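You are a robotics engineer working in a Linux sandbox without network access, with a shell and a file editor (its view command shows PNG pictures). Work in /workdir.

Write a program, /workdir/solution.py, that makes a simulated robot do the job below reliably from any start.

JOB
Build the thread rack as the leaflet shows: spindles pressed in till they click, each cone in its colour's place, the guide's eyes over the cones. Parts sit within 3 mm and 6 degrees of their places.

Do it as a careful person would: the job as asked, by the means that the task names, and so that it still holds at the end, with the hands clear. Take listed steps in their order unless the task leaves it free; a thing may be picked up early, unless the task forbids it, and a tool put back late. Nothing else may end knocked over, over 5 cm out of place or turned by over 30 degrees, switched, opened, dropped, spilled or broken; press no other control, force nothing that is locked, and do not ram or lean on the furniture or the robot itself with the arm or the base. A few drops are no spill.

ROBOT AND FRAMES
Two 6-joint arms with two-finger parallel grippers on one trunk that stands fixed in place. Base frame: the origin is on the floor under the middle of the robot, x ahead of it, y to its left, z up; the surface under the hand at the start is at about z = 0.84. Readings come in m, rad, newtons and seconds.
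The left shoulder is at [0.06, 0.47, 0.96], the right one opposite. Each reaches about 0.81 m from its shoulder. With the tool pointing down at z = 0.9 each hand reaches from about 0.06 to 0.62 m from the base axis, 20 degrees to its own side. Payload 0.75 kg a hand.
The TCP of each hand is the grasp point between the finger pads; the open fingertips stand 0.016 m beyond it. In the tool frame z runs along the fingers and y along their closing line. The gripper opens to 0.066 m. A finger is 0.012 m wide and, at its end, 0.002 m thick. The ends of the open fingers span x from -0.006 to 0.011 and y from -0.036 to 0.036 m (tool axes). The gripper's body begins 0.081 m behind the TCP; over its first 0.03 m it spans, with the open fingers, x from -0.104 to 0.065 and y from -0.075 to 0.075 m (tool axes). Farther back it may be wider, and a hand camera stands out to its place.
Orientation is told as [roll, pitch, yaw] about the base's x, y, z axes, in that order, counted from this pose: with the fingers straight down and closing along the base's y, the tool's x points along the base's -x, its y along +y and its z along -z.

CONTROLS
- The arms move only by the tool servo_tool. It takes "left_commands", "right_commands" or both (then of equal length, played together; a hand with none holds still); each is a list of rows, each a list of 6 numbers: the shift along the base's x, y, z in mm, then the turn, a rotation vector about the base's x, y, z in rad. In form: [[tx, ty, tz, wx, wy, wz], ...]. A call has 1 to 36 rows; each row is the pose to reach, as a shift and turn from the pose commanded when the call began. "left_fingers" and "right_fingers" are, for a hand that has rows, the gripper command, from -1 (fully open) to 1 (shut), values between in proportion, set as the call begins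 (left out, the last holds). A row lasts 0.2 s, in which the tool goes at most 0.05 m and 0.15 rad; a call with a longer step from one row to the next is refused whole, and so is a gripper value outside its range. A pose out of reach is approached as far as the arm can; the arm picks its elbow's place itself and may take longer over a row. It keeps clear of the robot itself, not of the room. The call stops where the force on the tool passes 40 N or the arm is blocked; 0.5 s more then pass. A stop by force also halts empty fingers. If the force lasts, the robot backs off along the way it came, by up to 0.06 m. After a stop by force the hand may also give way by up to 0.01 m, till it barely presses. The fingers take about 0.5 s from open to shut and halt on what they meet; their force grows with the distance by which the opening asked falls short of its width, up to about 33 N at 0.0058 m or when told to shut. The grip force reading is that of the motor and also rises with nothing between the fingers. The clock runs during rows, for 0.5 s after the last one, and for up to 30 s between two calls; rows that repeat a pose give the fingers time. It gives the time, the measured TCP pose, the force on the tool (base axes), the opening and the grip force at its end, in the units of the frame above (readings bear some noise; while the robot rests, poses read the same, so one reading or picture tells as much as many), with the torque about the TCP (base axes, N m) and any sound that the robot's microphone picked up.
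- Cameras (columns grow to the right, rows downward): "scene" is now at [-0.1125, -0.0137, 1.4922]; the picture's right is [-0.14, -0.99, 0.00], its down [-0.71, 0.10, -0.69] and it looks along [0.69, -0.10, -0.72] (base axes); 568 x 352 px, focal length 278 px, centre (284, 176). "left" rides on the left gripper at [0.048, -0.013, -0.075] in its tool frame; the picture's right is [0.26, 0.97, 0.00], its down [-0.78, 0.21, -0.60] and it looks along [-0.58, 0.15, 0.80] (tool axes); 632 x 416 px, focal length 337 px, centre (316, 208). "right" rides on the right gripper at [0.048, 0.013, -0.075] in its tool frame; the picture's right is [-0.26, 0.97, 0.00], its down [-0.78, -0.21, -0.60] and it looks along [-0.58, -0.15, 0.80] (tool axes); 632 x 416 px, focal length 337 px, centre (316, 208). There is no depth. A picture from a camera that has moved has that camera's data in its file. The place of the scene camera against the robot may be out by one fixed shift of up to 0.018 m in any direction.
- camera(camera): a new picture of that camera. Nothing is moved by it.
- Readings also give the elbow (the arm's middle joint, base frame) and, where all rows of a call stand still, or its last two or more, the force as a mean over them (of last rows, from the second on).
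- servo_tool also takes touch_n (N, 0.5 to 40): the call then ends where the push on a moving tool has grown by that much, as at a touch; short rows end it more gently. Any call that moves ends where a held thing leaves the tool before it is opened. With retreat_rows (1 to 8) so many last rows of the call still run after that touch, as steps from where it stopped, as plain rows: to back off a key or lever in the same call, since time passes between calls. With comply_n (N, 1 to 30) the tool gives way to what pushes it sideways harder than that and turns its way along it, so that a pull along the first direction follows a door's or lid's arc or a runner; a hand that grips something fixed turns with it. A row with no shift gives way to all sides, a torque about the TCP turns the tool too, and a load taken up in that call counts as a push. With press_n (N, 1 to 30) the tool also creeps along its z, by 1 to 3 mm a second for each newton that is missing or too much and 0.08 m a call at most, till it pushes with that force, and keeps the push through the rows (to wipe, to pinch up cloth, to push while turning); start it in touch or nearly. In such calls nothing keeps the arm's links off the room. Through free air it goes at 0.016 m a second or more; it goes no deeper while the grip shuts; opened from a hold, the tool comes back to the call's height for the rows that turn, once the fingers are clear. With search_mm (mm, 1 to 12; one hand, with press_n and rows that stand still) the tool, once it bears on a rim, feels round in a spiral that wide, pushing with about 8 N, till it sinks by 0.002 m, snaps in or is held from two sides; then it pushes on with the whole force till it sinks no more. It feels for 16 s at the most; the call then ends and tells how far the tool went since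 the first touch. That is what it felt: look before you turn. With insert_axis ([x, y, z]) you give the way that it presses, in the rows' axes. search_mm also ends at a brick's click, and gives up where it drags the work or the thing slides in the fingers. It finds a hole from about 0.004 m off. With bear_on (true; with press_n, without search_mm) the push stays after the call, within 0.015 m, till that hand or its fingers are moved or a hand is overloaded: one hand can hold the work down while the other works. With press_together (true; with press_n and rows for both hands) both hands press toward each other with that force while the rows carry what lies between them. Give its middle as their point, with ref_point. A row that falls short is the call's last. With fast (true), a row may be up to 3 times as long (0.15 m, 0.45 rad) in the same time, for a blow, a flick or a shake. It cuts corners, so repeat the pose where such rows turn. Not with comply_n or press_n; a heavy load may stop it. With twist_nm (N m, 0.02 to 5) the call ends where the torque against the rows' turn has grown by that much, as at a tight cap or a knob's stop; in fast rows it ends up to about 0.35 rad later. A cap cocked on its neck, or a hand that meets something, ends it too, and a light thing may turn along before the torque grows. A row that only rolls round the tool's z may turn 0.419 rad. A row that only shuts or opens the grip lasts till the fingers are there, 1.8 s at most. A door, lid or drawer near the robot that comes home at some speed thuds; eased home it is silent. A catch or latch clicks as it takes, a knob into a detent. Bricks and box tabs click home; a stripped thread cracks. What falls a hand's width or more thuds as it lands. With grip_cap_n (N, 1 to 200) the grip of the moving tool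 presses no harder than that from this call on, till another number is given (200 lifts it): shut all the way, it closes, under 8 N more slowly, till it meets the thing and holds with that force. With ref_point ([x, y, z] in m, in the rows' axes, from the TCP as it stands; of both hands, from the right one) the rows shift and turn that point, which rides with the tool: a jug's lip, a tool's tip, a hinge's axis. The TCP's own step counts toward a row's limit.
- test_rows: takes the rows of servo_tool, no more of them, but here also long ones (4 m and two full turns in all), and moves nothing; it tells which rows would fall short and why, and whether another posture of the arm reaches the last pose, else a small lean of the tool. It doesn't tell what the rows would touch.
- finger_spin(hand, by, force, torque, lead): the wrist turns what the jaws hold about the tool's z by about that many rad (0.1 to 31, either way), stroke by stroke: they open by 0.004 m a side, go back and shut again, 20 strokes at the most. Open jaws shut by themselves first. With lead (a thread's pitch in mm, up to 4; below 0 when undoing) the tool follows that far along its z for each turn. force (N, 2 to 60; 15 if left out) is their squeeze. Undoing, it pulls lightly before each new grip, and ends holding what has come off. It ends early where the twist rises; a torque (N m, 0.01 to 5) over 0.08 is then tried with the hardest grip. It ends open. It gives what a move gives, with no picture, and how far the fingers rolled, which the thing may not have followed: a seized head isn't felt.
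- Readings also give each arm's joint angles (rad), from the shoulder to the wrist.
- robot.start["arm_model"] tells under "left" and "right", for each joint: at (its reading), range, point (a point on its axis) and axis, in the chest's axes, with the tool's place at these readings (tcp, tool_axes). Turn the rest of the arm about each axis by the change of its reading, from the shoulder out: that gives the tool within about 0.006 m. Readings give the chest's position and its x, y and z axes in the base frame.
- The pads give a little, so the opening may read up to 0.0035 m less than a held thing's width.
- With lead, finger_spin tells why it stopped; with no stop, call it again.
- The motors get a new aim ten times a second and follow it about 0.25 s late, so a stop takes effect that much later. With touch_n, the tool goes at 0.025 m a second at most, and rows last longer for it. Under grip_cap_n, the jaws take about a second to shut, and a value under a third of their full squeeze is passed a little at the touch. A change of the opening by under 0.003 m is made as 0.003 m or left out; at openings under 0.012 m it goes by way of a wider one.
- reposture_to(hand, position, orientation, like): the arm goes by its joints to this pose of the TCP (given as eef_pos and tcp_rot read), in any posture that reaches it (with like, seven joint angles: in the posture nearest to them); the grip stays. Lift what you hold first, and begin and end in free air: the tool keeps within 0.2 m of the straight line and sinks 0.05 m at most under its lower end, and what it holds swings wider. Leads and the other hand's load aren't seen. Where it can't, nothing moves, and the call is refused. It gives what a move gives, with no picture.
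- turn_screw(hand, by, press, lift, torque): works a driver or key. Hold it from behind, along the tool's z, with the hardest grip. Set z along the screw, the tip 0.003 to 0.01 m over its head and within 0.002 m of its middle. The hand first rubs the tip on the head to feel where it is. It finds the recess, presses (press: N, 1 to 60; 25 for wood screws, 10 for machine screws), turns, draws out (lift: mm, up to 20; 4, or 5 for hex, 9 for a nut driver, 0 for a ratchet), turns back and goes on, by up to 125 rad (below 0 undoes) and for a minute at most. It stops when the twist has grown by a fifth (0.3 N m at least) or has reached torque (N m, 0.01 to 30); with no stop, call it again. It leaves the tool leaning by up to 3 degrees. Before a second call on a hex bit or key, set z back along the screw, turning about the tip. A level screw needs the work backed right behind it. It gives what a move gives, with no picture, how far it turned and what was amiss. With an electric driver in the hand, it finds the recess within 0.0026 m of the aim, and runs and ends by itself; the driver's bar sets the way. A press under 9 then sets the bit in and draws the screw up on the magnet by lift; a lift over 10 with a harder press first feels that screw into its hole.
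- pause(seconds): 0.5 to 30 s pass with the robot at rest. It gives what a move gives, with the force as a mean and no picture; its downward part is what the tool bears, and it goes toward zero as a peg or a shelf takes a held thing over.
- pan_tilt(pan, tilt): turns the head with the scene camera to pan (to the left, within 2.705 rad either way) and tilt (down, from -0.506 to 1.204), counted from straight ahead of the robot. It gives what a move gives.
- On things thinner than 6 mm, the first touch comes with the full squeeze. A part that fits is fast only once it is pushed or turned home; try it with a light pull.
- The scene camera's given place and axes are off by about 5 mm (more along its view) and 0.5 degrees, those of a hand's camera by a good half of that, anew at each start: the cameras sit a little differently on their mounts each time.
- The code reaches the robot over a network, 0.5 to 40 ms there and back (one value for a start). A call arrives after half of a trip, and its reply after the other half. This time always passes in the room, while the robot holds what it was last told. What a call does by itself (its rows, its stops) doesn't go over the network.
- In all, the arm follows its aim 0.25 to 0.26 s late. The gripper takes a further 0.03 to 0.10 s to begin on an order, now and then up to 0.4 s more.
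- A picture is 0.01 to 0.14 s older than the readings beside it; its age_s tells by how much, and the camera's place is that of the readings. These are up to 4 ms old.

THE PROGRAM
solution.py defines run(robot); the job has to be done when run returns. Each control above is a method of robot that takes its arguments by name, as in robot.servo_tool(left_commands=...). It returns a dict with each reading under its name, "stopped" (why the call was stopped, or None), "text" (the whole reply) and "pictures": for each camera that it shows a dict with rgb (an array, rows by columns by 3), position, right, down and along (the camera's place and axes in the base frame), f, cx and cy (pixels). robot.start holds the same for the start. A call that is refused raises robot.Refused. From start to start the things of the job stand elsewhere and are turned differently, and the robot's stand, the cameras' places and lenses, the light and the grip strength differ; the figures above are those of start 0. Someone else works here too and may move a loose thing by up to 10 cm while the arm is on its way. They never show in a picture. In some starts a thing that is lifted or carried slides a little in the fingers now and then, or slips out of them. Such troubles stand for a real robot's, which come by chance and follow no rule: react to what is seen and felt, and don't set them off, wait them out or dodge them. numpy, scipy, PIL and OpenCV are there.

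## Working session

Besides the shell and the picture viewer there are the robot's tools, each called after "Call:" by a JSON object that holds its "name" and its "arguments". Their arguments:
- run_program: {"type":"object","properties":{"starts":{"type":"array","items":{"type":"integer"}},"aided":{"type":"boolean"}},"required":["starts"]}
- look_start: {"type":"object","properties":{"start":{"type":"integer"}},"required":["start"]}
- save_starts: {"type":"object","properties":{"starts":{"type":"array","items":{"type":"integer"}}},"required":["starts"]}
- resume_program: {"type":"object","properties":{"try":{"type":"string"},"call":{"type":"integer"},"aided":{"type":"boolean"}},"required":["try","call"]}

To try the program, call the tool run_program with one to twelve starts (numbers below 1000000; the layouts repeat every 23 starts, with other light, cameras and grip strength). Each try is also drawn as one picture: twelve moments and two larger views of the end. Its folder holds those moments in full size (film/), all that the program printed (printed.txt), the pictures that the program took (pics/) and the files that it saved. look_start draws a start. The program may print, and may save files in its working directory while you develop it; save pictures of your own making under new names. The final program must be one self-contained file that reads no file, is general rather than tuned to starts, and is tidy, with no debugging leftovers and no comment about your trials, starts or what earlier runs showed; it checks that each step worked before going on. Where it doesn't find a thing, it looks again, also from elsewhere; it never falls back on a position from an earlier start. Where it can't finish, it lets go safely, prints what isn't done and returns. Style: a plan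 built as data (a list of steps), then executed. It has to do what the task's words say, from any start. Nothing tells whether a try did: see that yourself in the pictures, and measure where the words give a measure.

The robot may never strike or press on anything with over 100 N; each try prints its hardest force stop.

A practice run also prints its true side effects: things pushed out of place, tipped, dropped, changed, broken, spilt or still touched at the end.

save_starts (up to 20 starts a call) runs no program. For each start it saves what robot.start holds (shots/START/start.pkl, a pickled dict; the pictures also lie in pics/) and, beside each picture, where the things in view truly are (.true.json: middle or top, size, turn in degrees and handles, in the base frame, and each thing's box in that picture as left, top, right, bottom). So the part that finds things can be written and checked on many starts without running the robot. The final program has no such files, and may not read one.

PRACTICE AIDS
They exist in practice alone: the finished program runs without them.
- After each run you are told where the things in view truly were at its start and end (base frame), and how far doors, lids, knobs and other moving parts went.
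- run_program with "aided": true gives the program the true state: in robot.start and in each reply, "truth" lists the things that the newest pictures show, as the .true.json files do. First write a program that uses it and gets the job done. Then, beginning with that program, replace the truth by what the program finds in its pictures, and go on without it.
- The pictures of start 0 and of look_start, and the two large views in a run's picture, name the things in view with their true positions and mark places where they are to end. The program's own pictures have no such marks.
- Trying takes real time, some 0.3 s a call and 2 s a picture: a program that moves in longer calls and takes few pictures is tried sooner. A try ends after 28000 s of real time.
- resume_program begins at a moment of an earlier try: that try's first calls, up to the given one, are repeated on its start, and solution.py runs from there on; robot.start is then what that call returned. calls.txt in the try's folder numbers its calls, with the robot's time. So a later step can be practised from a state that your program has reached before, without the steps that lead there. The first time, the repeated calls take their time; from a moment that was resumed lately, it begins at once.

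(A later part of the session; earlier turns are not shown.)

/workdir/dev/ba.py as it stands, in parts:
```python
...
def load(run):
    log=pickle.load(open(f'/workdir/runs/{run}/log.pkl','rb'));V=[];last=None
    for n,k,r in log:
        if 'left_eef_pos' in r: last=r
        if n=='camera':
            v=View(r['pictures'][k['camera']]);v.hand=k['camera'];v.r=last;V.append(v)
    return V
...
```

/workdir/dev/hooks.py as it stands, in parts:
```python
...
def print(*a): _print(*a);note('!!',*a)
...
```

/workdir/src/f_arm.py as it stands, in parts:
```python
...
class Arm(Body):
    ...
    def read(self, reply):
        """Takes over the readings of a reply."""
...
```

View /workdir/v/m.png

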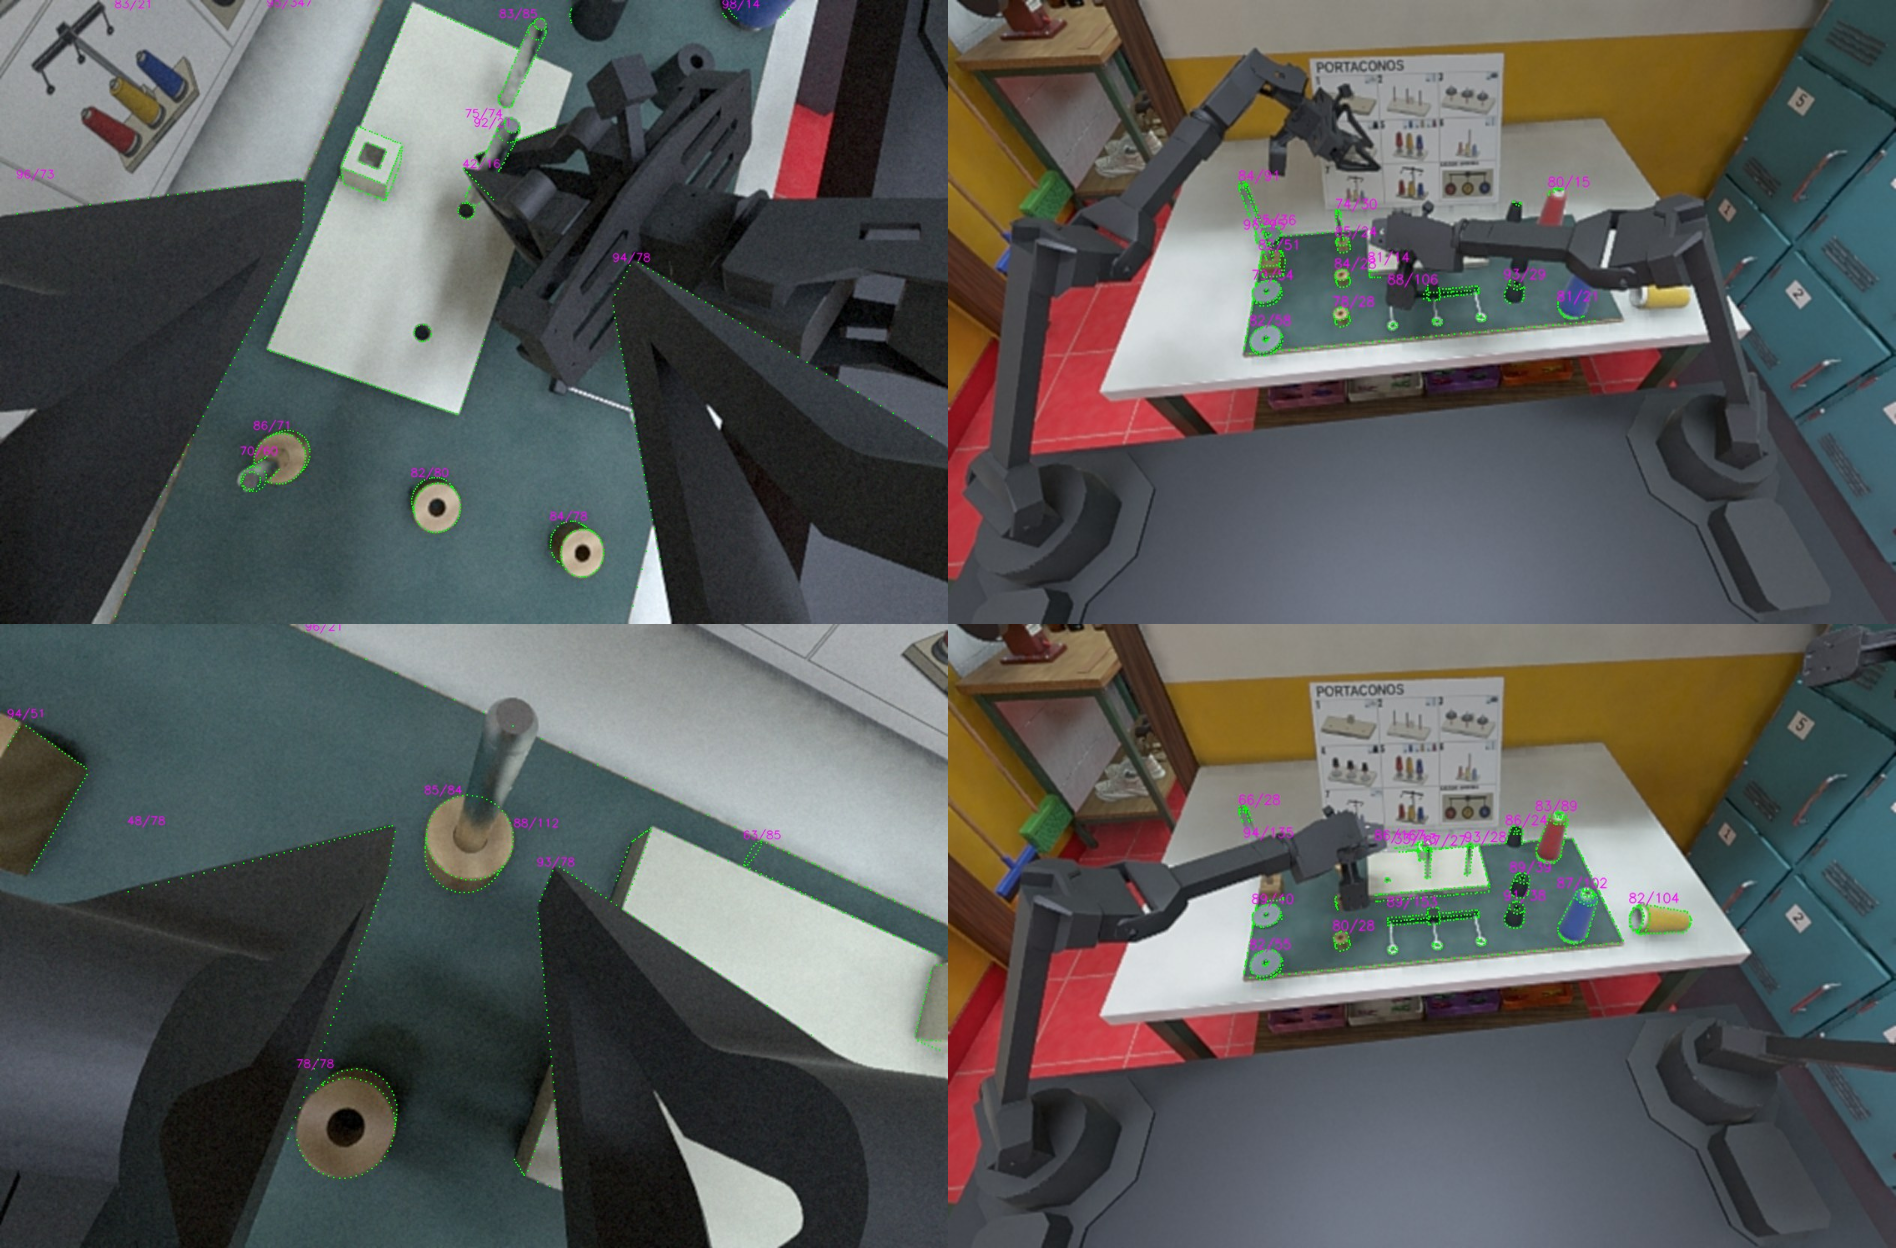

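```bash
cd /workdir && python3 - <<'E'
import pickle,numpy as np
np.set_printoptions(precision=3,suppress=True,linewidth=200)
for name,n in (('033_start58',597),):
    L=pickle.load(open(f'runs/{name}/log.pkl','rb'))
    p0=np.array(L[n-1][2]['right_eef_pos']);print('before',p0,L[n-1][2]['right_tcp_rot'],L[n-1][2]['t'])
    rows=np.array(L[n][1]['right_commands']);print(np.c_[p0+rows[:,:3]/1000,rows[:,3:]])
    r=L[n][2];print(r['right_eef_pos'],r['right_tcp_rot'],r['t'],r['text'][:300])
    for k in range(n-1,n+6):
        for x in L[k][2].get('truth') or []:
            if 'cone of' in x['name']: print(k,x['centre'],x['tilt'])
E
grep -n 'left the tool' runs/0[23]*/detail.txt | grep servo | cut -c1-150; ls runs/033_start58/film | head -20
```

```text
runs/027_start25/detail.txt:96:   #104 servo_tool {} stops so far: 1, the hardest at 40 N | stopped in row 10 (right hand): the held thing left the to
runs/027_start36/detail.txt:537:   #593 servo_tool {} stopped in row 8 (right hand): the held thing left the tool; the commanded pose is now the measu
runs/027_start52/detail.txt:250:   #277 servo_tool {} stopped in row 1 (right hand): the held thing left the tool; the commanded pose is now the measu
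runs/027_start52/detail.txt:273:   #296 servo_tool {} stopped in row 4 (right hand): the held thing left the tool; the commanded pose is now the measu
runs/030_start35/detail.txt:628:   #722 servo_tool {} stopped in row 4 (right hand): the held thing left the tool; the commanded pose is now the measu
runs/031_start47/detail.txt:500:   #557 servo_tool {} stopped in row 9 (right hand): the held thing left the tool; the commanded pose is now the measu
runs/031_start50/detail.txt:206:   #224 servo_tool {} stopped in row 23 (left hand): the held thing left the tool; the commanded pose is now the measu
runs/031_start56/detail.txt:218:   #224 servo_tool {} stopped in row 18 (right hand): the held thing left the tool; the commanded pose is now the meas
runs/033_start58/detail.txt:534:   #597 servo_tool {} heard: thud | stopped in row 11 (right hand): the held thing left the tool; the commanded pose i
runs/033_start62/detail.txt:563:   #631 servo_tool {} stopped in row 7 (right hand): the held thing left the tool; the commanded pose is now the measu
00_0s.png
01_85s.png
02_215s.png
03_411s.png
04_731s.png
05_923s.png
06_1131s.png
07_1338s.png
08_1678s.png
09_1824s.png
10_1962s.png
11_2140s.pngTraceback (most recent call last):
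  File "<stdin>", line 5, in <module>
KeyError: 'right_eef_pos'
```

View /workdir/runs/033_start58/o0582.jpg

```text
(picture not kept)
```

```bash
cd /workdir && cat > dev/slips.py <<'E'
import pickle,numpy as np,sys,glob,re
np.set_printoptions(precision=3,suppress=True,linewidth=200)
for f in sorted(glob.glob('/workdir/runs/0[23]*/detail.txt')):
    txt=open(f).read()
    for m in re.finditer(r'#(\d+) servo_tool.*stopped in row (\d+) \((\w+) hand\): the held thing left',txt):
        n,row,h=int(m[1]),int(m[2]),m[3]
        try: L=pickle.load(open(f.replace('detail.txt','log.pkl'),'rb'))
        except Exception as e: print(f,'no log');continue
        k=n-1
        while h+'_eef_pos' not in L[k][2]: k-=1
        g=[int(x[1]) for x in re.finditer(r'> grasp #(\d+) \S+ True',txt) if int(x[1])<n][-1]
        name=[x[2] for x in re.finditer(r'> grasp #(\d+) \S+ True (.*) w',txt) if int(x[1])<n][-1]
        P=lambda i:np.array(L[i][2][h+'_eef_pos'])
        print(f.split('/')[-2],name,'grasp at',P(g),'call from',P(k),'row',row,'/',len(L[n][1][h+'_commands']),'slip at',P(n),'t since grasp %.1f'%(L[n][2]['t']-L[g][2]['t']),L[n][2].get('heard'))
        if len(sys.argv)>1 and sys.argv[1] in f:
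            rows=np.array(L[n][1][h+'_commands']);print(np.c_[P(k)+rows[:,:3]/1000,rows[:,3:]])
E
python3 dev/slips.py 033_start58
```

```text
027_start25 spindle grasp at [ 0.545 -0.216  0.891] call from [ 0.56  -0.239  0.91 ] row 10 / 16 slip at [ 0.565 -0.24   0.931] t since grasp 60.5 None
027_start36 blue cone grasp at [ 0.325 -0.402  0.914] call from [ 0.324 -0.402  0.945] row 8 / 22 slip at [ 0.389 -0.37   0.993] t since grasp 5.6 None
027_start52 pad grasp at [0.368 0.167 0.872] call from [ 0.494 -0.099  0.943] row 1 / 1 slip at [ 0.494 -0.099  0.942] t since grasp 56.3 None
027_start52 pad grasp at [0.368 0.167 0.872] call from [ 0.479 -0.095  0.953] row 4 / 4 slip at [ 0.477 -0.097  0.982] t since grasp 92.8 None
030_start35 guide grasp at [ 0.425 -0.143  0.88 ] call from [ 0.424 -0.145  0.91 ] row 4 / 36 slip at [ 0.429 -0.145  0.954] t since grasp 6.3 None
031_start47 yellow cone grasp at [ 0.38  -0.335  0.92 ] call from [ 0.379 -0.239  0.968] row 9 / 17 slip at [ 0.41  -0.158  0.995] t since grasp 10.2 None
031_start50 pad grasp at [0.371 0.333 0.867] call from [ 0.537 -0.07   0.985] row 23 / 31 slip at [0.418 0.071 0.939] t since grasp 86.0 None
031_start56 spindle grasp at [0.452 0.091 0.89 ] call from [ 0.478 -0.086  0.93 ] row 18 / 18 slip at [ 0.474 -0.101  0.938] t since grasp 124.6 None
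033_start58 blue cone grasp at [ 0.343 -0.653  0.869] call from [ 0.342 -0.654  0.902] row 11 / 27 slip at [ 0.399 -0.616  0.951] t since grasp 9.7 thud
[[ 0.34  -0.653  0.911  0.    -0.002  0.003]
 [ 0.34  -0.653  0.924  0.001 -0.003  0.002]
 [ 0.343 -0.65   0.936  0.     0.012 -0.008]
 [ 0.35  -0.645  0.929  0.014  0.076 -0.052]
 [ 0.357 -0.641  0.931  0.01   0.123 -0.096]
 [ 0.364 -0.636  0.933  0.007  0.17  -0.139]
 [ 0.371 -0.632  0.935  0.003  0.216 -0.183]
 [ 0.378 -0.626  0.937 -0.001  0.262 -0.227]
 [ 0.385 -0.621  0.94  -0.004  0.309 -0.27 ]
 [ 0.392 -0.616  0.942 -0.008  0.355 -0.314]
 [ 0.398 -0.61   0.944 -0.012  0.401 -0.358]
 [ 0.405 -0.604  0.947 -0.016  0.447 -0.401]
 [ 0.411 -0.598  0.949 -0.019  0.492 -0.445]
 [ 0.417 -0.591  0.951 -0.023  0.538 -0.489]
 [ 0.423 -0.585  0.954 -0.027  0.584 -0.532]
 [ 0.429 -0.578  0.956 -0.031  0.63  -0.575]
 [ 0.435 -0.571  0.959 -0.035  0.675 -0.619]
 [ 0.44  -0.564  0.962 -0.039  0.721 -0.662]
 [ 0.445 -0.556  0.964 -0.044  0.766 -0.705]
 [ 0.451 -0.549  0.967 -0.048  0.812 -0.748]
 [ 0.455 -0.541  0.97  -0.053  0.858 -0.791]
 [ 0.46  -0.533  0.972 -0.058  0.903 -0.834]
 [ 0.465 -0.525  0.975 -0.063  0.949 -0.876]
 [ 0.469 -0.516  0.978 -0.068  0.995 -0.919]
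 [ 0.473 -0.508  0.981 -0.074  1.041 -0.961]
 [ 0.477 -0.499  0.984 -0.079  1.086 -1.004]
 [ 0.481 -0.491  0.986 -0.086  1.132 -1.046]]
033_start62 yellow cone grasp at [ 0.413 -0.376  0.914] call from [ 0.413 -0.377  0.945] row 7 / 19 slip at [ 0.461 -0.324  0.987] t since grasp 5.9 None
```

```bash
cd /workdir && for s in 48 55; do echo "## $s"; awk '/== call .* mast socket/{f=1} f' runs/033_start$s/detail.txt | awk '/> enter/{g=1} g' | cut -c1-250 | sed 's/ red[^ ]*\[[^]]*\]//; s/ yel[^ ]*\[[^]]*\]//; s/ blu[^ ]*\[[^]]*\]//; s/ pad[^ ]*\[[^]]*\]//g' | head -70; done; grep -h 'leave_in_seat.*\[\|== call.*guide' runs/033_*/detail.txt
```

```text
## 48
  > enter #796 71.9s rel [0.7 0.  8.1] tilt [-0.   0.5 -0. ] sd [0.2 0.3 0.2]
      step r z 1078.5 miss [ 0.9 -0.1 -1.3] F [11.4 10.1  3.4] w 21.1
      step r z 1074.7 miss [-0.1  0.4 -0.5] F [11.1  9.6  2.6] w 21.1
  > push #799 6.5s 6 [-0.9 -1.9  1.4] F [-5.2 -4.9  1.1] 
  > push #800 6.0s 4 [-1.2 -1.3  2.2] F [1.  1.  0.2] 
      step r z 1076.0 miss [1.7 0.8 0.8] F [-9.  -8.6 -2.8] w 21.1
      step r z 1076.0 miss [ 0.3  0.6 -0.9] F [-8.2 -8.3 -3.9] w 21.1
      step r z 1076.0 miss [ 0.1  0.3 -1.2] F [-0.9 -0.7 -1.1] w 21.1
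#806 look left 1.2s boa97/89 bas84/200[0 -1 0] gui79/209[-1 -1 0] mas82/130[-1 -1 0] fin92/74 fin92/71 fin42/36 
#807 look right 1.9s bas81/165[0 -1 0] gui83/306[-1 -1 0] mas69/79[-1 -1 0] fin87/76 fin87/76 
  > leave_in_seat #807 23.4s [ 5.1  0.2 -0. ]
#809 look right 1.2s bas87/175[0 -1 0] gui78/327[-1 -1 0] mas67/94[-1 -1 0] fin93/76 fin93/76 
#811 look right 1.2s bas90/149[0 -1 0] gui75/271[-1 -1 0] mas66/84[-1 -1 0] fin82/76 fin85/76 
      step r z 1082.7 miss [ 2.6 -2.7  0.9] F [-8.9 -6.  -3.5] w 40.2
      step r z 1080.1 miss [ 1.9 -2.5  0.6] F [-9.4 -7.  -3.5] w 40.2
      step r z 1077.5 miss [ 1.6 -3.4  1.2] F [-9.1 -7.6 -3. ] w 40.2
      step r z 1074.8 miss [ 1.2 -2.8  0.9] F [-8.4 -7.2 -2.5] w 40.2
      step r z 1074.8 miss [ 1.3 -1.2  0.2] F [-2.9 -2.9 -2.2] w 40.2
  > grasp #817 19.4s True guide w 21.3 F 25
#818 look right 2.0s bas74/107[0 -1 0] gui76/203[-1 -1 1] mas73/85[-2 -2 0] fin59/75 fin88/67 
      step r z 1076.4 miss [-0.2 -0.2 -3. ] F [ 2.6  3.2 -0.9] w 21.3
#822 look head 0.8s boa97/174 bas86/136[0 -1 0] gui86/24[11 -3 0] mas87/29[5 -2 0] 
#823 look right 1.9s bas86/161[0 -1 0] gui77/332[-1 0 0] mas61/116[0 -1 8] fin92/76 fin93/76 
!! guide, socket: the guide has not gone home
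  > recover #825 2.2s 
#826 look head 0.8s boa97/174 bas86/136[0 -1 0] gui85/24[-1 -1 0] mas81/29[0 -1 8] 
  > plan_legs #826 0.0s guide R70/16(1.4)
#828 look right 1.4s boa99/12 bas84/97[0 -1 0] gui70/286[-1 -1 0] mas54/147[0 -1 8] fin85/76 fin87/76 
#830 look right 1.8s boa96/14 bas88/112[0 -1 0] gui69/242[-1 -1 0] mas57/149[0 -1 9] fin88/76 fin86/76 
      step r z 1075.6 miss [ 1.3 -1.5  1.1] F [-5.9 -5.3 -0.4] w 40.3
      step r z 1074.3 miss [ 1.2 -1.5  0.4] F [-6.3 -6.9 -1. ] w 40.3
      step r z 1072.9 miss [ 0.7 -1.3  0.2] F [-7.3 -5.2 -0.6] w 40.3
  > grasp #834 21.9s True guide w 21.1 F 26
      step r z 1082.6 miss [ 1.6  0.4 -2.4] F [-0.2 -0.5 -5. ] w 21.1
      step r z 1092.4 miss [ 1.2 -0.2 -1.7] F [-0.5 -0.6 -5. ] w 21.1
#838 look right 1.3s bas74/116[0 -1 0] gui69/138[-1 -1 0] mas51/161[0 -1 9] fin72/75 fin86/66 
  > plan_legs #838 0.0s guide R70/16(1.0)
  > watch #840 4.4s left
#841 look right 1.2s bas78/92[0 -1 0] gui68/138[-2 -1 0] mas53/158[0 -1 8] fin65/75 fin87/66 
#842 look left 4.5s boa97/71 bas89/244[0 -1 0] gui71/171[-2 -1 1] mas91/180[-1 1 4] fin96/74 fin94/71 fin62/39 fin27/31 
      step r z 1115.9 miss [-0.1  0.3 -3.3] F [0.3 0.6 3.2] w 21.1
      step r z 1112.3 miss [-0.6  0.3  0.6] F [1.3 1.6 2.4] w 21.1
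      step r z 1108.8 miss [-0.9  0.4  3.9] F [1.6 1.5 1.8] w 21.1
      step r z 1105.2 miss [-1.6  1.   0.9] F [1.9 0.3 2.2] w 21.1
      step r z 1101.7 miss [-0.8  0.9  0.6] F [1.2 0.6 2.2] w 21.1
#848 look left 1.4s boa92/36 bas87/242[0 -1 0] gui81/179[-1 -2 1] mas89/164[-1 0 3] fin78/74 fin94/71 fin75/38 fin78/29 
      step r z 1099.5 miss [ 0.1 -0.8  3. ] F [2.9 3.2 1.6] w 21.1
      step r z 1097.4 miss [ 0.2 -1.5  2.5] F [4.  4.4 1.3] w 21.1
      step r z 1095.3 miss [0.4 0.2 1.3] F [-2.5 -1.5 -1. ] w 21.1
      step r z 1092.6 miss [-0.1  0.  -2.4] F [0.3 1.4 2.9] w 21.1
      step r z 1090.0 miss [-0.4 -0.1 -1.5] F [0.9 1.8 2.3] w 21.1
      step r z 1087.3 miss [-0.5  0.2 -3.3] F [2.3 1.8 4.8] w 21.1
      step r z 1084.7 miss [-0.9  0.5 -5.8] F [2.9 3.6 6.5] w 21.1
      step r z 1082.1 miss [-0.8 -1.2 -8.5] F [3.9 5.4 9. ] w 21.1
      step r z 1087.2 miss [ 2.   1.7 -3.5] F [ 4.5  3.5 -1.7] w 21.1
      step r z 1092.3 miss [2.4 2.1 0.8] F [-2.2 -2.8 -2.9] w 21.1
      step r z 1097.4 miss [ 1.5  0.7 -2. ] F [-2.3 -3.  -4. ] w 21.1
      step r z 1102.5 miss [ 0.1  1.8 -5.7] F [-3.9 -3.5 -3.4] w 21.1
      step r z 1107.7 miss [-0.2  1.8 -3.6] F [-2.4 -2.9 -3.6] w 21.1
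      step r z 1112.8 miss [-0.7  0.4 -3.3] F [-3.  -2.8 -3.4] w 21.1
#863 look right 1.4s bas82/92[0 -1 0] gui72/139[-1 -1 0] mas75/160[-1 -1 2] fin69/74 fin89/66 
#864 look left 4.8s boa96/38 bas87/239[0 -1 0] gui77/177[-1 -2 0] mas90/182[-1 -1 1] fin79/74 fin91/71 fin70/39 fin78/29 
      step r z 1109.4 miss [-0.8 -5.   1.4] F [0.1 0.1 2.1] w 21.1
      step r z 1106.1 miss [-0.1 -2.6  7. ] F [1.2 0.  1.8] w 21.1
      step r z 1102.8 miss [ 0.5 -2.9  4.9] F [-6.4 -7.1 -2. ] w 21.1
      step r z 1099.6 miss [-0.3 -1.9  4. ] F [-3.1 -3.4 -1.8] w 21.1
#869 look left 1.2s boa95/33 bas91/238[0 -1 0] gui81/179[-2 -2 1] mas91/148[-1 -1 1] fin80/74 fin94/71 fin73/38 fin86/27 
      step r z 1097.7 miss [-0.8 -1.8  2.7] F [4.8 5.4 1.7] w 21.1
      step r z 1095.7 miss [-1.   0.3  0.5] F [4.7 5.2 1.2] w 21.1
      step r z 1093.8 miss [-0.3 -0.3  3.4] F [3.1 4.1 1.2] w 21.1
## 55
  > enter #785 75.1s rel [-0.1  0.2  9.5] tilt [ 0.2 -1.8 -0. ] sd [0.2 0.2 0.2]
      step r z 1080.6 miss [ 1.7 -0.7  2.1] F [-7.7 -8.7 -5.2] w 21.1
      step r z 1077.0 miss [ 1.7 -1.  -0.7] F [-7.6 -7.7 -3.6] w 21.1
  > push #788 7.4s 6 [-1.1  0.3  1.6] F [-0.7 -0.3  3.6] 
  > push #789 7.5s 4 [-3.1 -0.2  1.8] F [-4.2 -3.6 -1.8] 
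      step r z 1077.7 miss [ 1.9 -1.1  0.1] F [-8.5 -9.6 -4.6] w 21.1
      step r z 1077.7 miss [-0.3 -0.4 -1.4] F [ 1.9  3.4 -0.3] w 21.1
#794 look left 2.2s boa72/14 bas93/245[4 0 0] gui76/275[4 0 1] mas90/126[3 0 0] fin98/78 fin95/78 fin77/30 fin82/39 
#795 look right 2.6s boa87/29 bas91/151[4 0 0] gui83/302[4 0 1] mas82/73[3 0 0] fin72/78 fin78/78 
  > leave_in_seat #795 24.2s [ 5.1 -0.3 -0. ]
#799 look right 1.9s boa94/24 bas90/175[4 0 0] gui79/333[4 0 0] mas75/85[3 0 0] fin85/78 fin93/78 
#801 look right 1.7s bas87/167[4 0 0] gui74/268[4 0 0] mas86/74[3 0 0] fin78/78 fin90/78 
      step r z 1081.8 miss [ 0.5 -2.3 -0.2] F [-7.  -8.  -2.3] w 40.3
      step r z 1078.2 miss [-0.9 -1.4 -2. ] F [-7.8 -7.9 -3.6] w 40.3
      step r z 1074.6 miss [-1.1 -0.3 -1.5] F [-6.7 -7.7 -3.5] w 40.3
      step r z 1074.6 miss [-0.9  0.5  1.4] F [7.2 8.9 2.4] w 40.3
      step r z 1074.6 miss [-0.4  1.1  1.2] F [-0.9 -2.4 -3.7] w 40.3
      step r z 1074.6 miss [-0.4  1.1  0.9] F [-2.  -1.5 -3.6] w 40.3
  > grasp #808 36.3s True guide w 21.1 F 28
#809 look right 3.3s bas88/76[4 0 0] gui81/226[4 0 0] mas51/94[-2 -2 -1] fin57/77 fin90/68 
      step r z 1074.4 miss [ 0.3  0.4 -1.5] F [-7.4 -8.8 -4.4] w 21.1
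#813 look head 1.2s boa87/166 bas82/104[4 0 0] gui81/18[9 -1 0] 
#814 look right 2.3s boa95/27 bas89/162[4 0 0] gui81/334[4 0 0] mas73/85[3 0 0] fin86/78 fin95/78 
  > leave_in_seat #814 25.1s [ 5.2  0.1 -0. ]
#816 look right 1.6s boa95/35 bas88/149[4 0 0] gui82/337[4 -1 -1] mas72/85[3 0 0] fin88/78 fin95/78 
#818 look right 1.7s boa86/20 bas82/156[4 0 0] gui82/271[4 -1 -1] mas79/60[3 0 0] fin74/78 fin83/78 
      step r z 1084.0 miss [ 0.1 -2.7 -0.8] F [-6.8 -7.8 -3.4] w 40.3
      step r z 1081.0 miss [ 0.1 -1.6 -1.3] F [-7.6 -8.1 -3.6] w 40.3
      step r z 1078.0 miss [-0.3 -1.1 -0.7] F [-7.9 -8.1 -3.4] w 40.3
      step r z 1075.1 miss [-0.6 -1.1 -0.2] F [-8.5 -8.7 -3.5] w 40.3
  > grasp #823 21.1s True guide w 21.1 F 28
#824 look right 2.0s bas90/60[4 0 0] gui68/196[4 -1 -1] mas64/35[3 -1 0] fin53/73 fin79/66 
      step r z 1075.6 miss [ 1.5 -1.4  0. ] F [-9.9 -8.6 -1.1] w 21.1
      step r z 1075.6 miss [ 0.7 -1.1 -0.5] F [-6.5 -5.7 -1.1] w 21.1
      step r z 1075.6 miss [-0.4  1.1 -1. ] F [-5.3 -4.5 -0.2] w 21.1
#830 look head 1.3s boa88/161 bas81/104[4 0 0] gui87/30[9 0 0] 
#831 look right 2.0s boa93/32 bas85/168[4 0 0] gui81/318[4 0 0] mas72/73[3 1 0] fin86/78 fin95/78 
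  > leave_in_seat #831 43.2s [ 5.4  0.8 -0. ]
#833 look right 1.3s boa95/26 bas88/164[4 0 0] gui80/336[4 0 0] mas71/88[3 1 0] fin87/78 fin95/78 
#835 look right 1.3s bas90/157[4 0 0] gui77/269[4 0 0] mas79/73[3 1 0] fin78/78 fin89/78 
      step r z 1081.4 miss [-0.3 -1.2 -2.5] F [-7.7 -8.  -2.5] w 40.3
      step r z 1077.9 miss [-1.3 -1.8 -7.3] F [-2.1 -1.   0.8] w 40.3
      step r z 1074.3 miss [-1.2 -1.5 -1.2] F [-7.1 -8.5 -2.8] w 40.3
      step r z 1074.3 miss [-1.  -1.9 -0.5] F [2.2 3.9 0.6] w 40.3
      step r z 1074.3 miss [-0.9 -1.9 -0.3] F [6.5 7.2 2. ] w 40.3
      step r z 1074.3 miss [-0.   0.8  1.5] F [3.9 3.5 0.9] w 40.3
  > grasp #842 26.1s True guide w 21.1 F 28
#843 look right 2.0s bas87/82[4 0 0] gui76/243[4 0 0] mas53/103[0 -2 -1] fin60/78 fin92/69 
      step r z 1073.1 miss [-0.1  2.2 -0.6] F [-2.8 -4.8  0.1] w 21.1
      step r z 1073.1 miss [0.5 1.1 0. ] F [-5.7 -6.5 -0.5] w 21.1
      step r z 1073.1 miss [ 0.4  0.5 -1.7] F [-7.8 -8.4 -0.5] w 21.1
#849 look head 1.3s boa87/158 bas78/98[4 0 0] gui75/16[6 0 -3] 
#850 look right 2.2s boa97/24 bas88/158[4 0 0] gui83/338[4 0 0] mas76/90[3 0 0] fin87/78 fin95/78 
  > leave_in_seat #850 37.8s [ 4.8  0.2 -0. ]
!! guide, socket: the mast leans
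  > recover #852 2.1s 
#853 look head 1.3s boa87/157 bas80/99[4 0 0] gui83/14[4 0 0] 
#855 look right 1.5s boa96/38 bas88/158[4 0 0] gui81/338[4 0 0] mas72/78[3 0 0] fin88/78 fin95/78 
#857 look right 1.4s boa91/22 bas82/151[4 0 0] gui77/271[4 -1 0] mas77/58[3 0 0] fin75/78 fin86/78 
      step r z 1084.2 miss [-0.  -3.3 -1.8] F [-3.7 -2.8 -0.3] w 40.3
      step r z 1081.3 miss [ 0.6 -2.7 -0.6] F [-8.2 -7.8 -4.8] w 40.3
      step r z 1078.3 miss [ 0.6 -3.9 -0.3] F [-8.7 -7.6 -3.6] w 40.3
      step r z 1075.3 miss [-0.2 -2.8 -1. ] F [-8.3 -7.1 -3.3] w 40.3
      step r z 1075.3 miss [-0.1 -0.6 -0.6] F [7.7 7.2 2.5] w 40.3
  > grasp #863 22.1s True guide w 21.1 F 28
#864 look right 1.5s boa86/18 bas86/82[4 0 0] gui67/202[4 -1 -1] mas89/46[3 0 0] fin58/77 fin79/66 
      step r z 1075.5 miss [ 1.8 -2.2 -1.9] F [-10.4  -7.9  -2.3] w 21.1
      step r z 1075.5 miss [ 0.4 -1.  -1.9] F [7.5 9.4 6.3] w 21.1
      step r z 1075.5 miss [ 0.6 -0.4 -2. ] F [-1.2 -1.4 -1.1] w 21.1
#870 look head 2.2s boa86/160 bas81/104[4 0 0] gui85/29[3 0 2] 
  > leave_in_seat #807 23.4s [ 5.1  0.2 -0. ]
  > leave_in_seat #888 15.1s [ 5.5 -0.1 -0. ]
  > leave_in_seat #906 40.8s [-0.1  0.4 -0. ]
== call 906 t=1733 guide socket [1.1 0.  2.1]
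  > leave_in_seat #843 27.6s [ 0.3  0.2 -0. ]
== call 843 t=1537 guide socket [0.3 0.1 2. ]
  > leave_in_seat #922 28.4s [ 6.3 -0.3 -0. ]
  > leave_in_seat #942 51.0s [ 5.3  0.5 -0. ]
  > leave_in_seat #959 28.9s [ 0.1  0.2 -0. ]
== call 959 t=1742 guide socket [ 0.1 -0.2  2.2]
  > leave_in_seat #868 16.9s [ 0.3 -0.1 -0. ]
== call 868 t=1793 guide socket [ 0.1 -0.   2. ]
  > leave_in_seat #795 24.2s [ 5.1 -0.3 -0. ]
  > leave_in_seat #814 25.1s [ 5.2  0.1 -0. ]
  > leave_in_seat #831 43.2s [ 5.4  0.8 -0. ]
  > leave_in_seat #850 37.8s [ 4.8  0.2 -0. ]
  > leave_in_seat #871 42.9s [ 0.  -0.1 -0. ]
== call 871 t=1681 guide socket [0.3 0.2 1.8]
  > leave_in_seat #771 31.7s [ 4.7  0.6 -0. ]
  > leave_in_seat #790 29.6s [ 4.8  0.9 -0. ]
  > leave_in_seat #805 25.8s [ 5.1 -0.4 -0. ]
  > leave_in_seat #823 42.5s [ 0.4 -0.2 -0. ]
== call 823 t=1596 guide socket [ 0.1 -0.   2.1]
  > leave_in_seat #879 15.8s [ 4.2 -0.1 -0. ]
  > leave_in_seat #895 36.1s [ 5.2  0.2 -0. ]
  > leave_in_seat #914 37.2s [ 5.8 -0.  -0. ]
  > leave_in_seat #931 38.8s [-0.1 -0.8 -0. ]
== call 931 t=1903 guide socket [0.5 0.2 1.8]
  > leave_in_seat #796 17.7s [ 0.8  0.2 -0. ]
== call 796 t=1515 guide socket [0.2 0.  2.3]
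  > leave_in_seat #818 35.5s [ 0.3  0.1 -0. ]
== call 818 t=1698 guide socket [ 0.3 -0.   2.2]
```

```bash
cd /workdir && cat > dev/rel.py <<'E'
import pickle,numpy as np,sys,glob,re
np.set_printoptions(precision=1,suppress=True,linewidth=200)
for f in sorted(glob.glob('/workdir/runs/%s*/detail.txt'%sys.argv[1])):
    txt=open(f).read()
    ns=[int(m[1]) for m in re.finditer(r'leave_in_seat #(\d+) \S+ \[',txt)]
    if not ns: continue
    L=pickle.load(open(f.replace('detail.txt','log.pkl'),'rb'));print(f)
    for n in ns:
        for k in range(n-8,n+1):
            T={x['name']:x for x in L[k][2].get('truth') or []}
            g,m=T.get('thread guide'),T.get('square mast')
            print('  ',k,L[k][0],[a for a in L[k][1] if 'fingers' in a],g and (g['centre'],g['tilt']),m and (m['centre'],m['tilt']))
    break
print(g,m)
E
python3 dev/rel.py 033_start55
```

```text
/workdir/runs/033_start55/detail.txt
   787 servo_tool [] ([0.535, -0.089, 1.062], 0) ([0.567, -0.09, 0.969], 0)
   788 servo_tool [] ([0.536, -0.09, 1.062], 1) ([0.567, -0.09, 0.969], 0)
   789 servo_tool [] ([0.534, -0.09, 1.063], 1) ([0.566, -0.09, 0.969], 1)
   790 servo_tool [] ([0.536, -0.089, 1.063], 1) ([0.567, -0.09, 0.969], 0)
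   791 servo_tool [] ([0.538, -0.09, 1.064], 1) ([0.568, -0.09, 0.969], 0)
   792 servo_tool ['right_fingers'] ([0.531, -0.09, 1.06], 5) ([0.565, -0.09, 0.969], 2)
   793 servo_tool [] ([0.531, -0.09, 1.06], 5) ([0.565, -0.09, 0.969], 2)
   794 camera [] ([0.531, -0.09, 1.06], 5) ([0.565, -0.09, 0.969], 2)
   795 camera [] ([0.531, -0.09, 1.06], 5) ([0.565, -0.09, 0.969], 2)
   806 servo_tool [] ([0.536, -0.09, 1.061], 3) ([0.568, -0.09, 0.969], 0)
   807 servo_tool [] ([0.536, -0.09, 1.061], 3) ([0.568, -0.09, 0.969], 0)
   808 servo_tool ['right_fingers'] ([0.536, -0.091, 1.061], 3) ([0.568, -0.09, 0.969], 0)
   809 camera [] ([0.536, -0.091, 1.061], 3) ([0.568, -0.09, 0.969], 0)
   810 servo_tool [] ([0.537, -0.09, 1.062], 2) ([0.568, -0.09, 0.969], 0)
   811 servo_tool ['right_fingers'] ([0.531, -0.09, 1.06], 5) ([0.565, -0.09, 0.969], 2)
   812 servo_tool [] ([0.531, -0.09, 1.06], 5) ([0.565, -0.09, 0.969], 2)
   813 camera [] ([0.531, -0.09, 1.06], 5) ([0.565, -0.09, 0.969], 2)
   814 camera [] ([0.531, -0.09, 1.06], 5) ([0.565, -0.09, 0.969], 2)
   823 servo_tool ['right_fingers'] ([0.531, -0.089, 1.06], 5) ([0.565, -0.089, 0.969], 2)
   824 camera [] ([0.531, -0.089, 1.06], 5) ([0.565, -0.089, 0.969], 2)
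   825 servo_tool [] ([0.535, -0.088, 1.06], 4) ([0.567, -0.089, 0.969], 1)
   826 servo_tool [] ([0.536, -0.089, 1.061], 4) ([0.567, -0.09, 0.97], 1)
   827 servo_tool [] ([0.537, -0.091, 1.061], 3) ([0.568, -0.091, 0.969], 0)
   828 servo_tool ['right_fingers'] ([0.531, -0.091, 1.06], 5) ([0.565, -0.091, 0.969], 2)
   829 servo_tool [] ([0.531, -0.091, 1.06], 5) ([0.565, -0.091, 0.969], 2)
   830 camera [] ([0.531, -0.091, 1.06], 5) ([0.565, -0.091, 0.969], 2)
   831 camera [] ([0.531, -0.091, 1.06], 5) ([0.565, -0.091, 0.969], 2)
   842 servo_tool ['right_fingers'] ([0.537, -0.092, 1.061], 2) ([0.568, -0.091, 0.969], 0)
   843 camera [] ([0.537, -0.092, 1.061], 2) ([0.568, -0.091, 0.969], 0)
   844 servo_tool [] ([0.537, -0.092, 1.061], 3) ([0.568, -0.091, 0.969], 1)
   845 servo_tool [] ([0.537, -0.091, 1.061], 2) ([0.568, -0.091, 0.969], 0)
   846 servo_tool [] ([0.537, -0.09, 1.063], 2) ([0.568, -0.09, 0.969], 0)
   847 servo_tool ['right_fingers'] ([0.531, -0.09, 1.06], 5) ([0.565, -0.09, 0.969], 2)
   848 servo_tool [] ([0.531, -0.09, 1.06], 5) ([0.565, -0.09, 0.969], 2)
   849 camera [] ([0.531, -0.09, 1.06], 5) ([0.565, -0.09, 0.969], 2)
   850 camera [] ([0.531, -0.09, 1.06], 5) ([0.565, -0.09, 0.969], 2)
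   863 servo_tool ['right_fingers'] ([0.531, -0.09, 1.06], 5) ([0.565, -0.09, 0.969], 2)
   864 camera [] ([0.531, -0.09, 1.06], 5) ([0.565, -0.09, 0.969], 2)
   865 servo_tool [] ([0.535, -0.088, 1.062], 4) ([0.567, -0.089, 0.969], 1)
   866 servo_tool [] ([0.536, -0.089, 1.062], 4) ([0.568, -0.09, 0.969], 0)
   867 servo_tool [] ([0.536, -0.09, 1.062], 4) ([0.568, -0.09, 0.969], 0)
   868 servo_tool ['right_fingers'] ([0.536, -0.09, 1.061], 3) ([0.568, -0.09, 0.969], 0)
   869 servo_tool [] ([0.536, -0.09, 1.061], 3) ([0.568, -0.09, 0.969], 0)
   870 camera [] ([0.536, -0.09, 1.061], 3) ([0.568, -0.09, 0.969], 0)
   871 camera [] ([0.536, -0.09, 1.061], 3) ([0.568, -0.09, 0.969], 0)
{'name': 'thread guide', 'centre': [0.536, -0.09, 1.061], 'size': [0.188, 0.084, 0.022], 'yaw': -90.0, 'tilt': 3, 'foot_top_z': [1.047, 1.074]} {'name': 'square mast', 'centre': [0.568, -0.09, 0.969], 'size': [0.012, 0.012, 0.2], 'yaw': 0.0, 'tilt': 0, 'foot_top_z': [0.869, 1.069]}
```

```bash
cd /workdir && cat > dev/rel.py <<'E'
import pickle,numpy as np,sys,glob,re
np.set_printoptions(precision=0,suppress=True,linewidth=200,floatmode='fixed')
for f in sorted(glob.glob('/workdir/runs/%s*/detail.txt'%sys.argv[1])):
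    L=pickle.load(open(f.replace('detail.txt','log.pkl'),'rb'))
    def st(k):
        T={x['name']:x for x in L[k][2].get('truth') or []}
        return T.get('thread guide'),T.get('square mast'),T.get('thread rack base')
    b=None
    for k in range(1,len(L)):
        g,m,bb=st(k);b=bb or b
        if g and g['centre'][2]>1.05 and any('fingers' in a and v<.9 for a,v in L[k][1].items()) and m:
            h='right' if 'right_fingers' in L[k][1] else 'left'
            j=k-1
            while h+'_gripper_width' not in L[j][2]: j-=1
            if L[j][2][h+'_gripper_width']>.025 or not st(k-1)[0]: continue
            pad=[x['centre'] for x in L[k][2]['truth'] if x['name']=='cone pad']
            def s(k):
                g,m,_=st(k);c=np.array(b['centre'])*1000 if b else 0
                return 'g %s t%d y%d m %s t%d'%((np.array(g['centre'])*1000-c-[10.5,0,187]).round(),g['tilt'],g['yaw']+90,(np.array(m['centre'])*1000-c-[42,0,96]).round(),m['tilt']) if g and m else '?'
            print(f.split('/')[-2],k,h[0],s(k-1),' -> ',s(k),'' if s(k)==s(k+1) else ' -> '+s(k+1),np.array(L[j][2][h+'_force']))
E
python3 dev/rel.py 031; python3 dev/rel.py 032;python3 dev/rel.py 033
```

```text
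031_start37 798 l g [-236.  -23.    3.] t1 y0 m [-1.  0.  0.] t0  ->  g [-236.  -24.    3.] t1 y0 m [-1.  0.  0.] t0  [-5.  5. -3.]
031_start37 825 r g [ 0. -2.  2.] t1 y0 m [-1. -1.  0.] t1  ->  g [-0.  0.  0.] t3 y0 m [-1.  0.  0.] t0  [ 0. -0.  2.]
031_start38 759 r g [-2.  0.  2.] t1 y0 m [-1.  0.  0.] t1  ->  g [-2.  0.  0.] t4 y0 m [-2.  0.  0.] t1  -> g [0. 0. 0.] t3 y0 m [0. 0. 0.] t0 [-0.  2.  1.]
031_start41 724 r g [-2. -1.  3.] t2 y0 m [-1. -1.  0.] t1  ->  g [0. 0. 0.] t3 y0 m [0. 0. 0.] t0  -> g [-4.  0.  0.] t5 y0 m [-2.  0.  0.] t1 [-3. -3.  0.]
031_start43 821 l g [-236.  -23.    5.] t1 y0 m [0. 0. 0.] t0  ->  g [-234.  -22.    5.] t1 y0 m [0. 0. 0.] t0  [-3.  6. -2.]
031_start43 848 r g [ 0. -2.  3.] t1 y0 m [ 0. -1.  0.] t0  ->  g [0. 0. 0.] t3 y0 m [0. 0. 0.] t0  [ -7. -10.  -1.]
031_start46 745 r g [-0.  1.  3.] t2 y0 m [-1.  1.  0.] t0  ->  g [0. 1. 0.] t3 y0 m [0. 0. 0.] t0  [0. 0. 2.]
031_start47 972 r g [-2.  0.  1.] t1 y0 m [-1.  0.  0.] t179  ->  g [-0. -6.  0.] t4 y0 m [-1. -3.  0.] t178  [-4. -4.  0.]
031_start49 740 l g [-240.  -16.   12.] t2 y0 m [0. 0. 0.] t0  ->  g [-240.  -16.   12.] t2 y0 m [0. 0. 0.] t0  [ 2. -2. -1.]
031_start49 767 r g [0. 0. 2.] t0 y0 m [0. 0. 0.] t0  ->  g [-0.  0.  0.] t3 y0 m [0. 0. 0.] t0  [4. 4. 3.]
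031_start50 856 r g [-234.   50.   10.] t1 y0 m [0. 0. 0.] t0  ->  g [-234.   50.   10.] t1 y0 m [0. 0. 0.] t0  -> g [-234.   50.    9.] t1 y0 m [0. 0. 0.] t0 [ 1.  1. -2.]
031_start50 883 l g [0. 0. 3.] t1 y0 m [0. 0. 0.] t0  ->  g [0. 0. 0.] t3 y0 m [0. 0. 0.] t0  -> g [-4.  0.  0.] t5 y0 m [-3.  0.  0.] t2 [-4.  5.  1.]
031_start57 782 r g [-0. -3.  3.] t1 y0 m [-1. -1.  0.] t1  ->  g [-0.  0.  0.] t3 y0 m [0. 0. 0.] t0  [-2. -2. -0.]
031_start59 733 r g [-2.  1.  2.] t1 y0 m [-1.  0.  0.] t1  ->  g [-2.  0.  0.] t4 y-1 m [-2.  0.  0.] t1  -> g [-4.  0.  0.] t4 y0 m [-2.  0.  0.] t1 [-1. -0.  1.]
031_start65 792 r g [-0.  1.  2.] t0 y0 m [0. 0. 0.] t0  ->  g [0. 1. 0.] t3 y0 m [0. 0. 0.] t0  [-0.  0.  1.]
032_start41 46 r g [2. 1. 3.] t2 y-1 m [0. 0. 0.] t0  ->  g [0. 1. 0.] t3 y-1 m [0. 0. 0.] t0  [-10. -10.  -4.]
033_start48 804 r g [2. 0. 3.] t1 y0 m [1. 0. 0.] t0  ->  g [-4.  0.  0.] t4 y0 m [-2.  0.  0.] t2  [-1. -1. -1.]
033_start48 820 r g [2. 0. 4.] t3 y0 m [1. 1. 0.] t0  ->  g [-4.  0.  0.] t5 y0 m [-2.  0.  0.] t2  [ 3.  3. -1.]
033_start48 885 r g [2. 1. 2.] t1 y0 m [1. 0. 0.] t0  ->  g [-4.  1. -1.] t5 y0 m [-2.  0.  0.] t2  [-7. -6. -0.]
033_start48 903 r g [0. 0. 2.] t4 y0 m [1. 1. 0.] t0  ->  g [0. 0. 0.] t3 y0 m [0. 1. 0.] t0  [1. 2. 2.]
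033_start51 840 r g [0. 1. 4.] t2 y0 m [0. 0. 0.] t0  ->  g [-0.  0.  0.] t3 y0 m [0. 0. 0.] t0  [-5. -4. -4.]
033_start53 889 l g [-232.  -21.    3.] t1 y0 m [0. 1. 0.] t0  ->  g [-232.  -21.    2.] t1 y0 m [0. 1. 0.] t0  -> g [-232.  -22.    2.] t1 y0 m [0. 1. 0.] t0 [ 4. -6. -0.]
033_start53 919 r g [2. 0. 2.] t0 y0 m [1. 0. 0.] t0  ->  g [-6.  0.  0.] t5 y0 m [-3.  0.  0.] t2  -> g [-6.  1. -1.] t5 y0 m [-3.  1.  0.] t2 [-8. -8. -1.]
033_start53 939 r g [2. 0. 1.] t3 y0 m [1. 1. 0.] t0  ->  g [-6.  0.  0.] t5 y0 m [-3.  0.  0.] t2  [ 8. 10.  2.]
033_start53 956 r g [-0.  0.  1.] t3 y0 m [0. 0. 0.] t0  ->  g [0. 0. 0.] t3 y0 m [0. 1. 0.] t0  [-6. -7. -2.]
033_start54 838 l g [-230.  -23.    9.] t2 y0 m [0. 0. 0.] t0  ->  g [-230.  -23.    9.] t1 y0 m [0. 0. 0.] t0  [ 3. -3. -1.]
033_start54 865 r g [0. 1. 2.] t1 y0 m [0. 1. 0.] t0  ->  g [-0.  1.  0.] t3 y0 m [-1.  0.  0.] t0  -> g [-0.  1.  0.] t3 y0 m [0. 0. 0.] t0 [-8. -9. -1.]
033_start55 792 r g [2. 0. 4.] t1 y0 m [1. 0. 0.] t0  ->  g [-4.  0.  0.] t5 y0 m [-2.  0.  0.] t2  [ 2.  3. -0.]
033_start55 811 r g [2. 0. 2.] t2 y-1 m [1. 0. 0.] t0  ->  g [-4.  0.  0.] t5 y0 m [-2.  0.  0.] t2  [-7. -9. -4.]
033_start55 828 r g [ 2. -1.  1.] t3 y0 m [ 1. -1.  0.] t0  ->  g [-4. -1.  0.] t5 y0 m [-2. -1.  0.] t2  [-5. -4. -0.]
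033_start55 847 r g [2. 0. 3.] t2 y0 m [1. 0. 0.] t0  ->  g [-4.  0.  0.] t5 y0 m [-2.  0.  0.] t2  [-8. -8. -0.]
033_start55 868 r g [0. 0. 2.] t4 y0 m [1. 0. 0.] t0  ->  g [0. 0. 1.] t3 y0 m [1. 0. 0.] t0  [-1. -1. -1.]
033_start56 768 r g [2. 0. 2.] t1 y-1 m [1. 0. 0.] t1  ->  g [-4.  0.  1.] t3 y0 m [-2.  0.  0.] t1  -> g [-4.  0.  0.] t4 y0 m [-2.  0.  0.] t1 [7. 6. 6.]
033_start56 787 r g [2. 0. 1.] t3 y0 m [0. 0. 0.] t0  ->  g [-4.  0.  0.] t5 y0 m [-2.  0.  0.] t2  [-7. -9. -0.]
033_start56 802 r g [2. 1. 1.] t3 y0 m [1. 0. 0.] t0  ->  g [-4.  0.  0.] t5 y0 m [-3.  0.  0.] t2  [ -8. -10.   0.]
033_start56 820 r g [0. 0. 2.] t4 y0 m [0. 0. 0.] t0  ->  g [0. 1. 0.] t3 y0 m [0. 0. 0.] t0  [ 0. -0. -0.]
033_start62 876 r g [2. 1. 3.] t2 y0 m [0. 0. 0.] t0  ->  g [-4.  0.  0.] t5 y0 m [-2.  0.  0.] t1  [ -9. -10.  -5.]
033_start62 892 r g [0. 0. 2.] t4 y0 m [0. 0. 0.] t0  ->  g [-6.  0.  0.] t5 y0 m [-3.  0.  0.] t2  [-3. -4. -2.]
033_start62 911 r g [0. 1. 5.] t5 y0 m [0. 1. 0.] t0  ->  g [-6.  0. -1.] t5 y0 m [-3.  0.  0.] t2  [3. 3. 2.]
033_start62 928 r g [-2.  1.  2.] t4 y0 m [-1.  1.  1.] t0  ->  g [0. 1. 0.] t3 y0 m [0. 1. 0.] t0  [-1.  0.  0.]
033_start63 793 r g [2. 1. 2.] t1 y0 m [0. 0. 0.] t0  ->  g [0. 0. 0.] t3 y0 m [0. 0. 0.] t0  [-7. -7. -4.]
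033_start67 815 r g [2. 0. 2.] t1 y-1 m [1. 0. 0.] t0  ->  g [0. 1. 2.] t0 y-1 m [0. 0. 0.] t0  -> g [0. 0. 0.] t3 y0 m [0. 0. 0.] t0 [7. 8. 4.]
```

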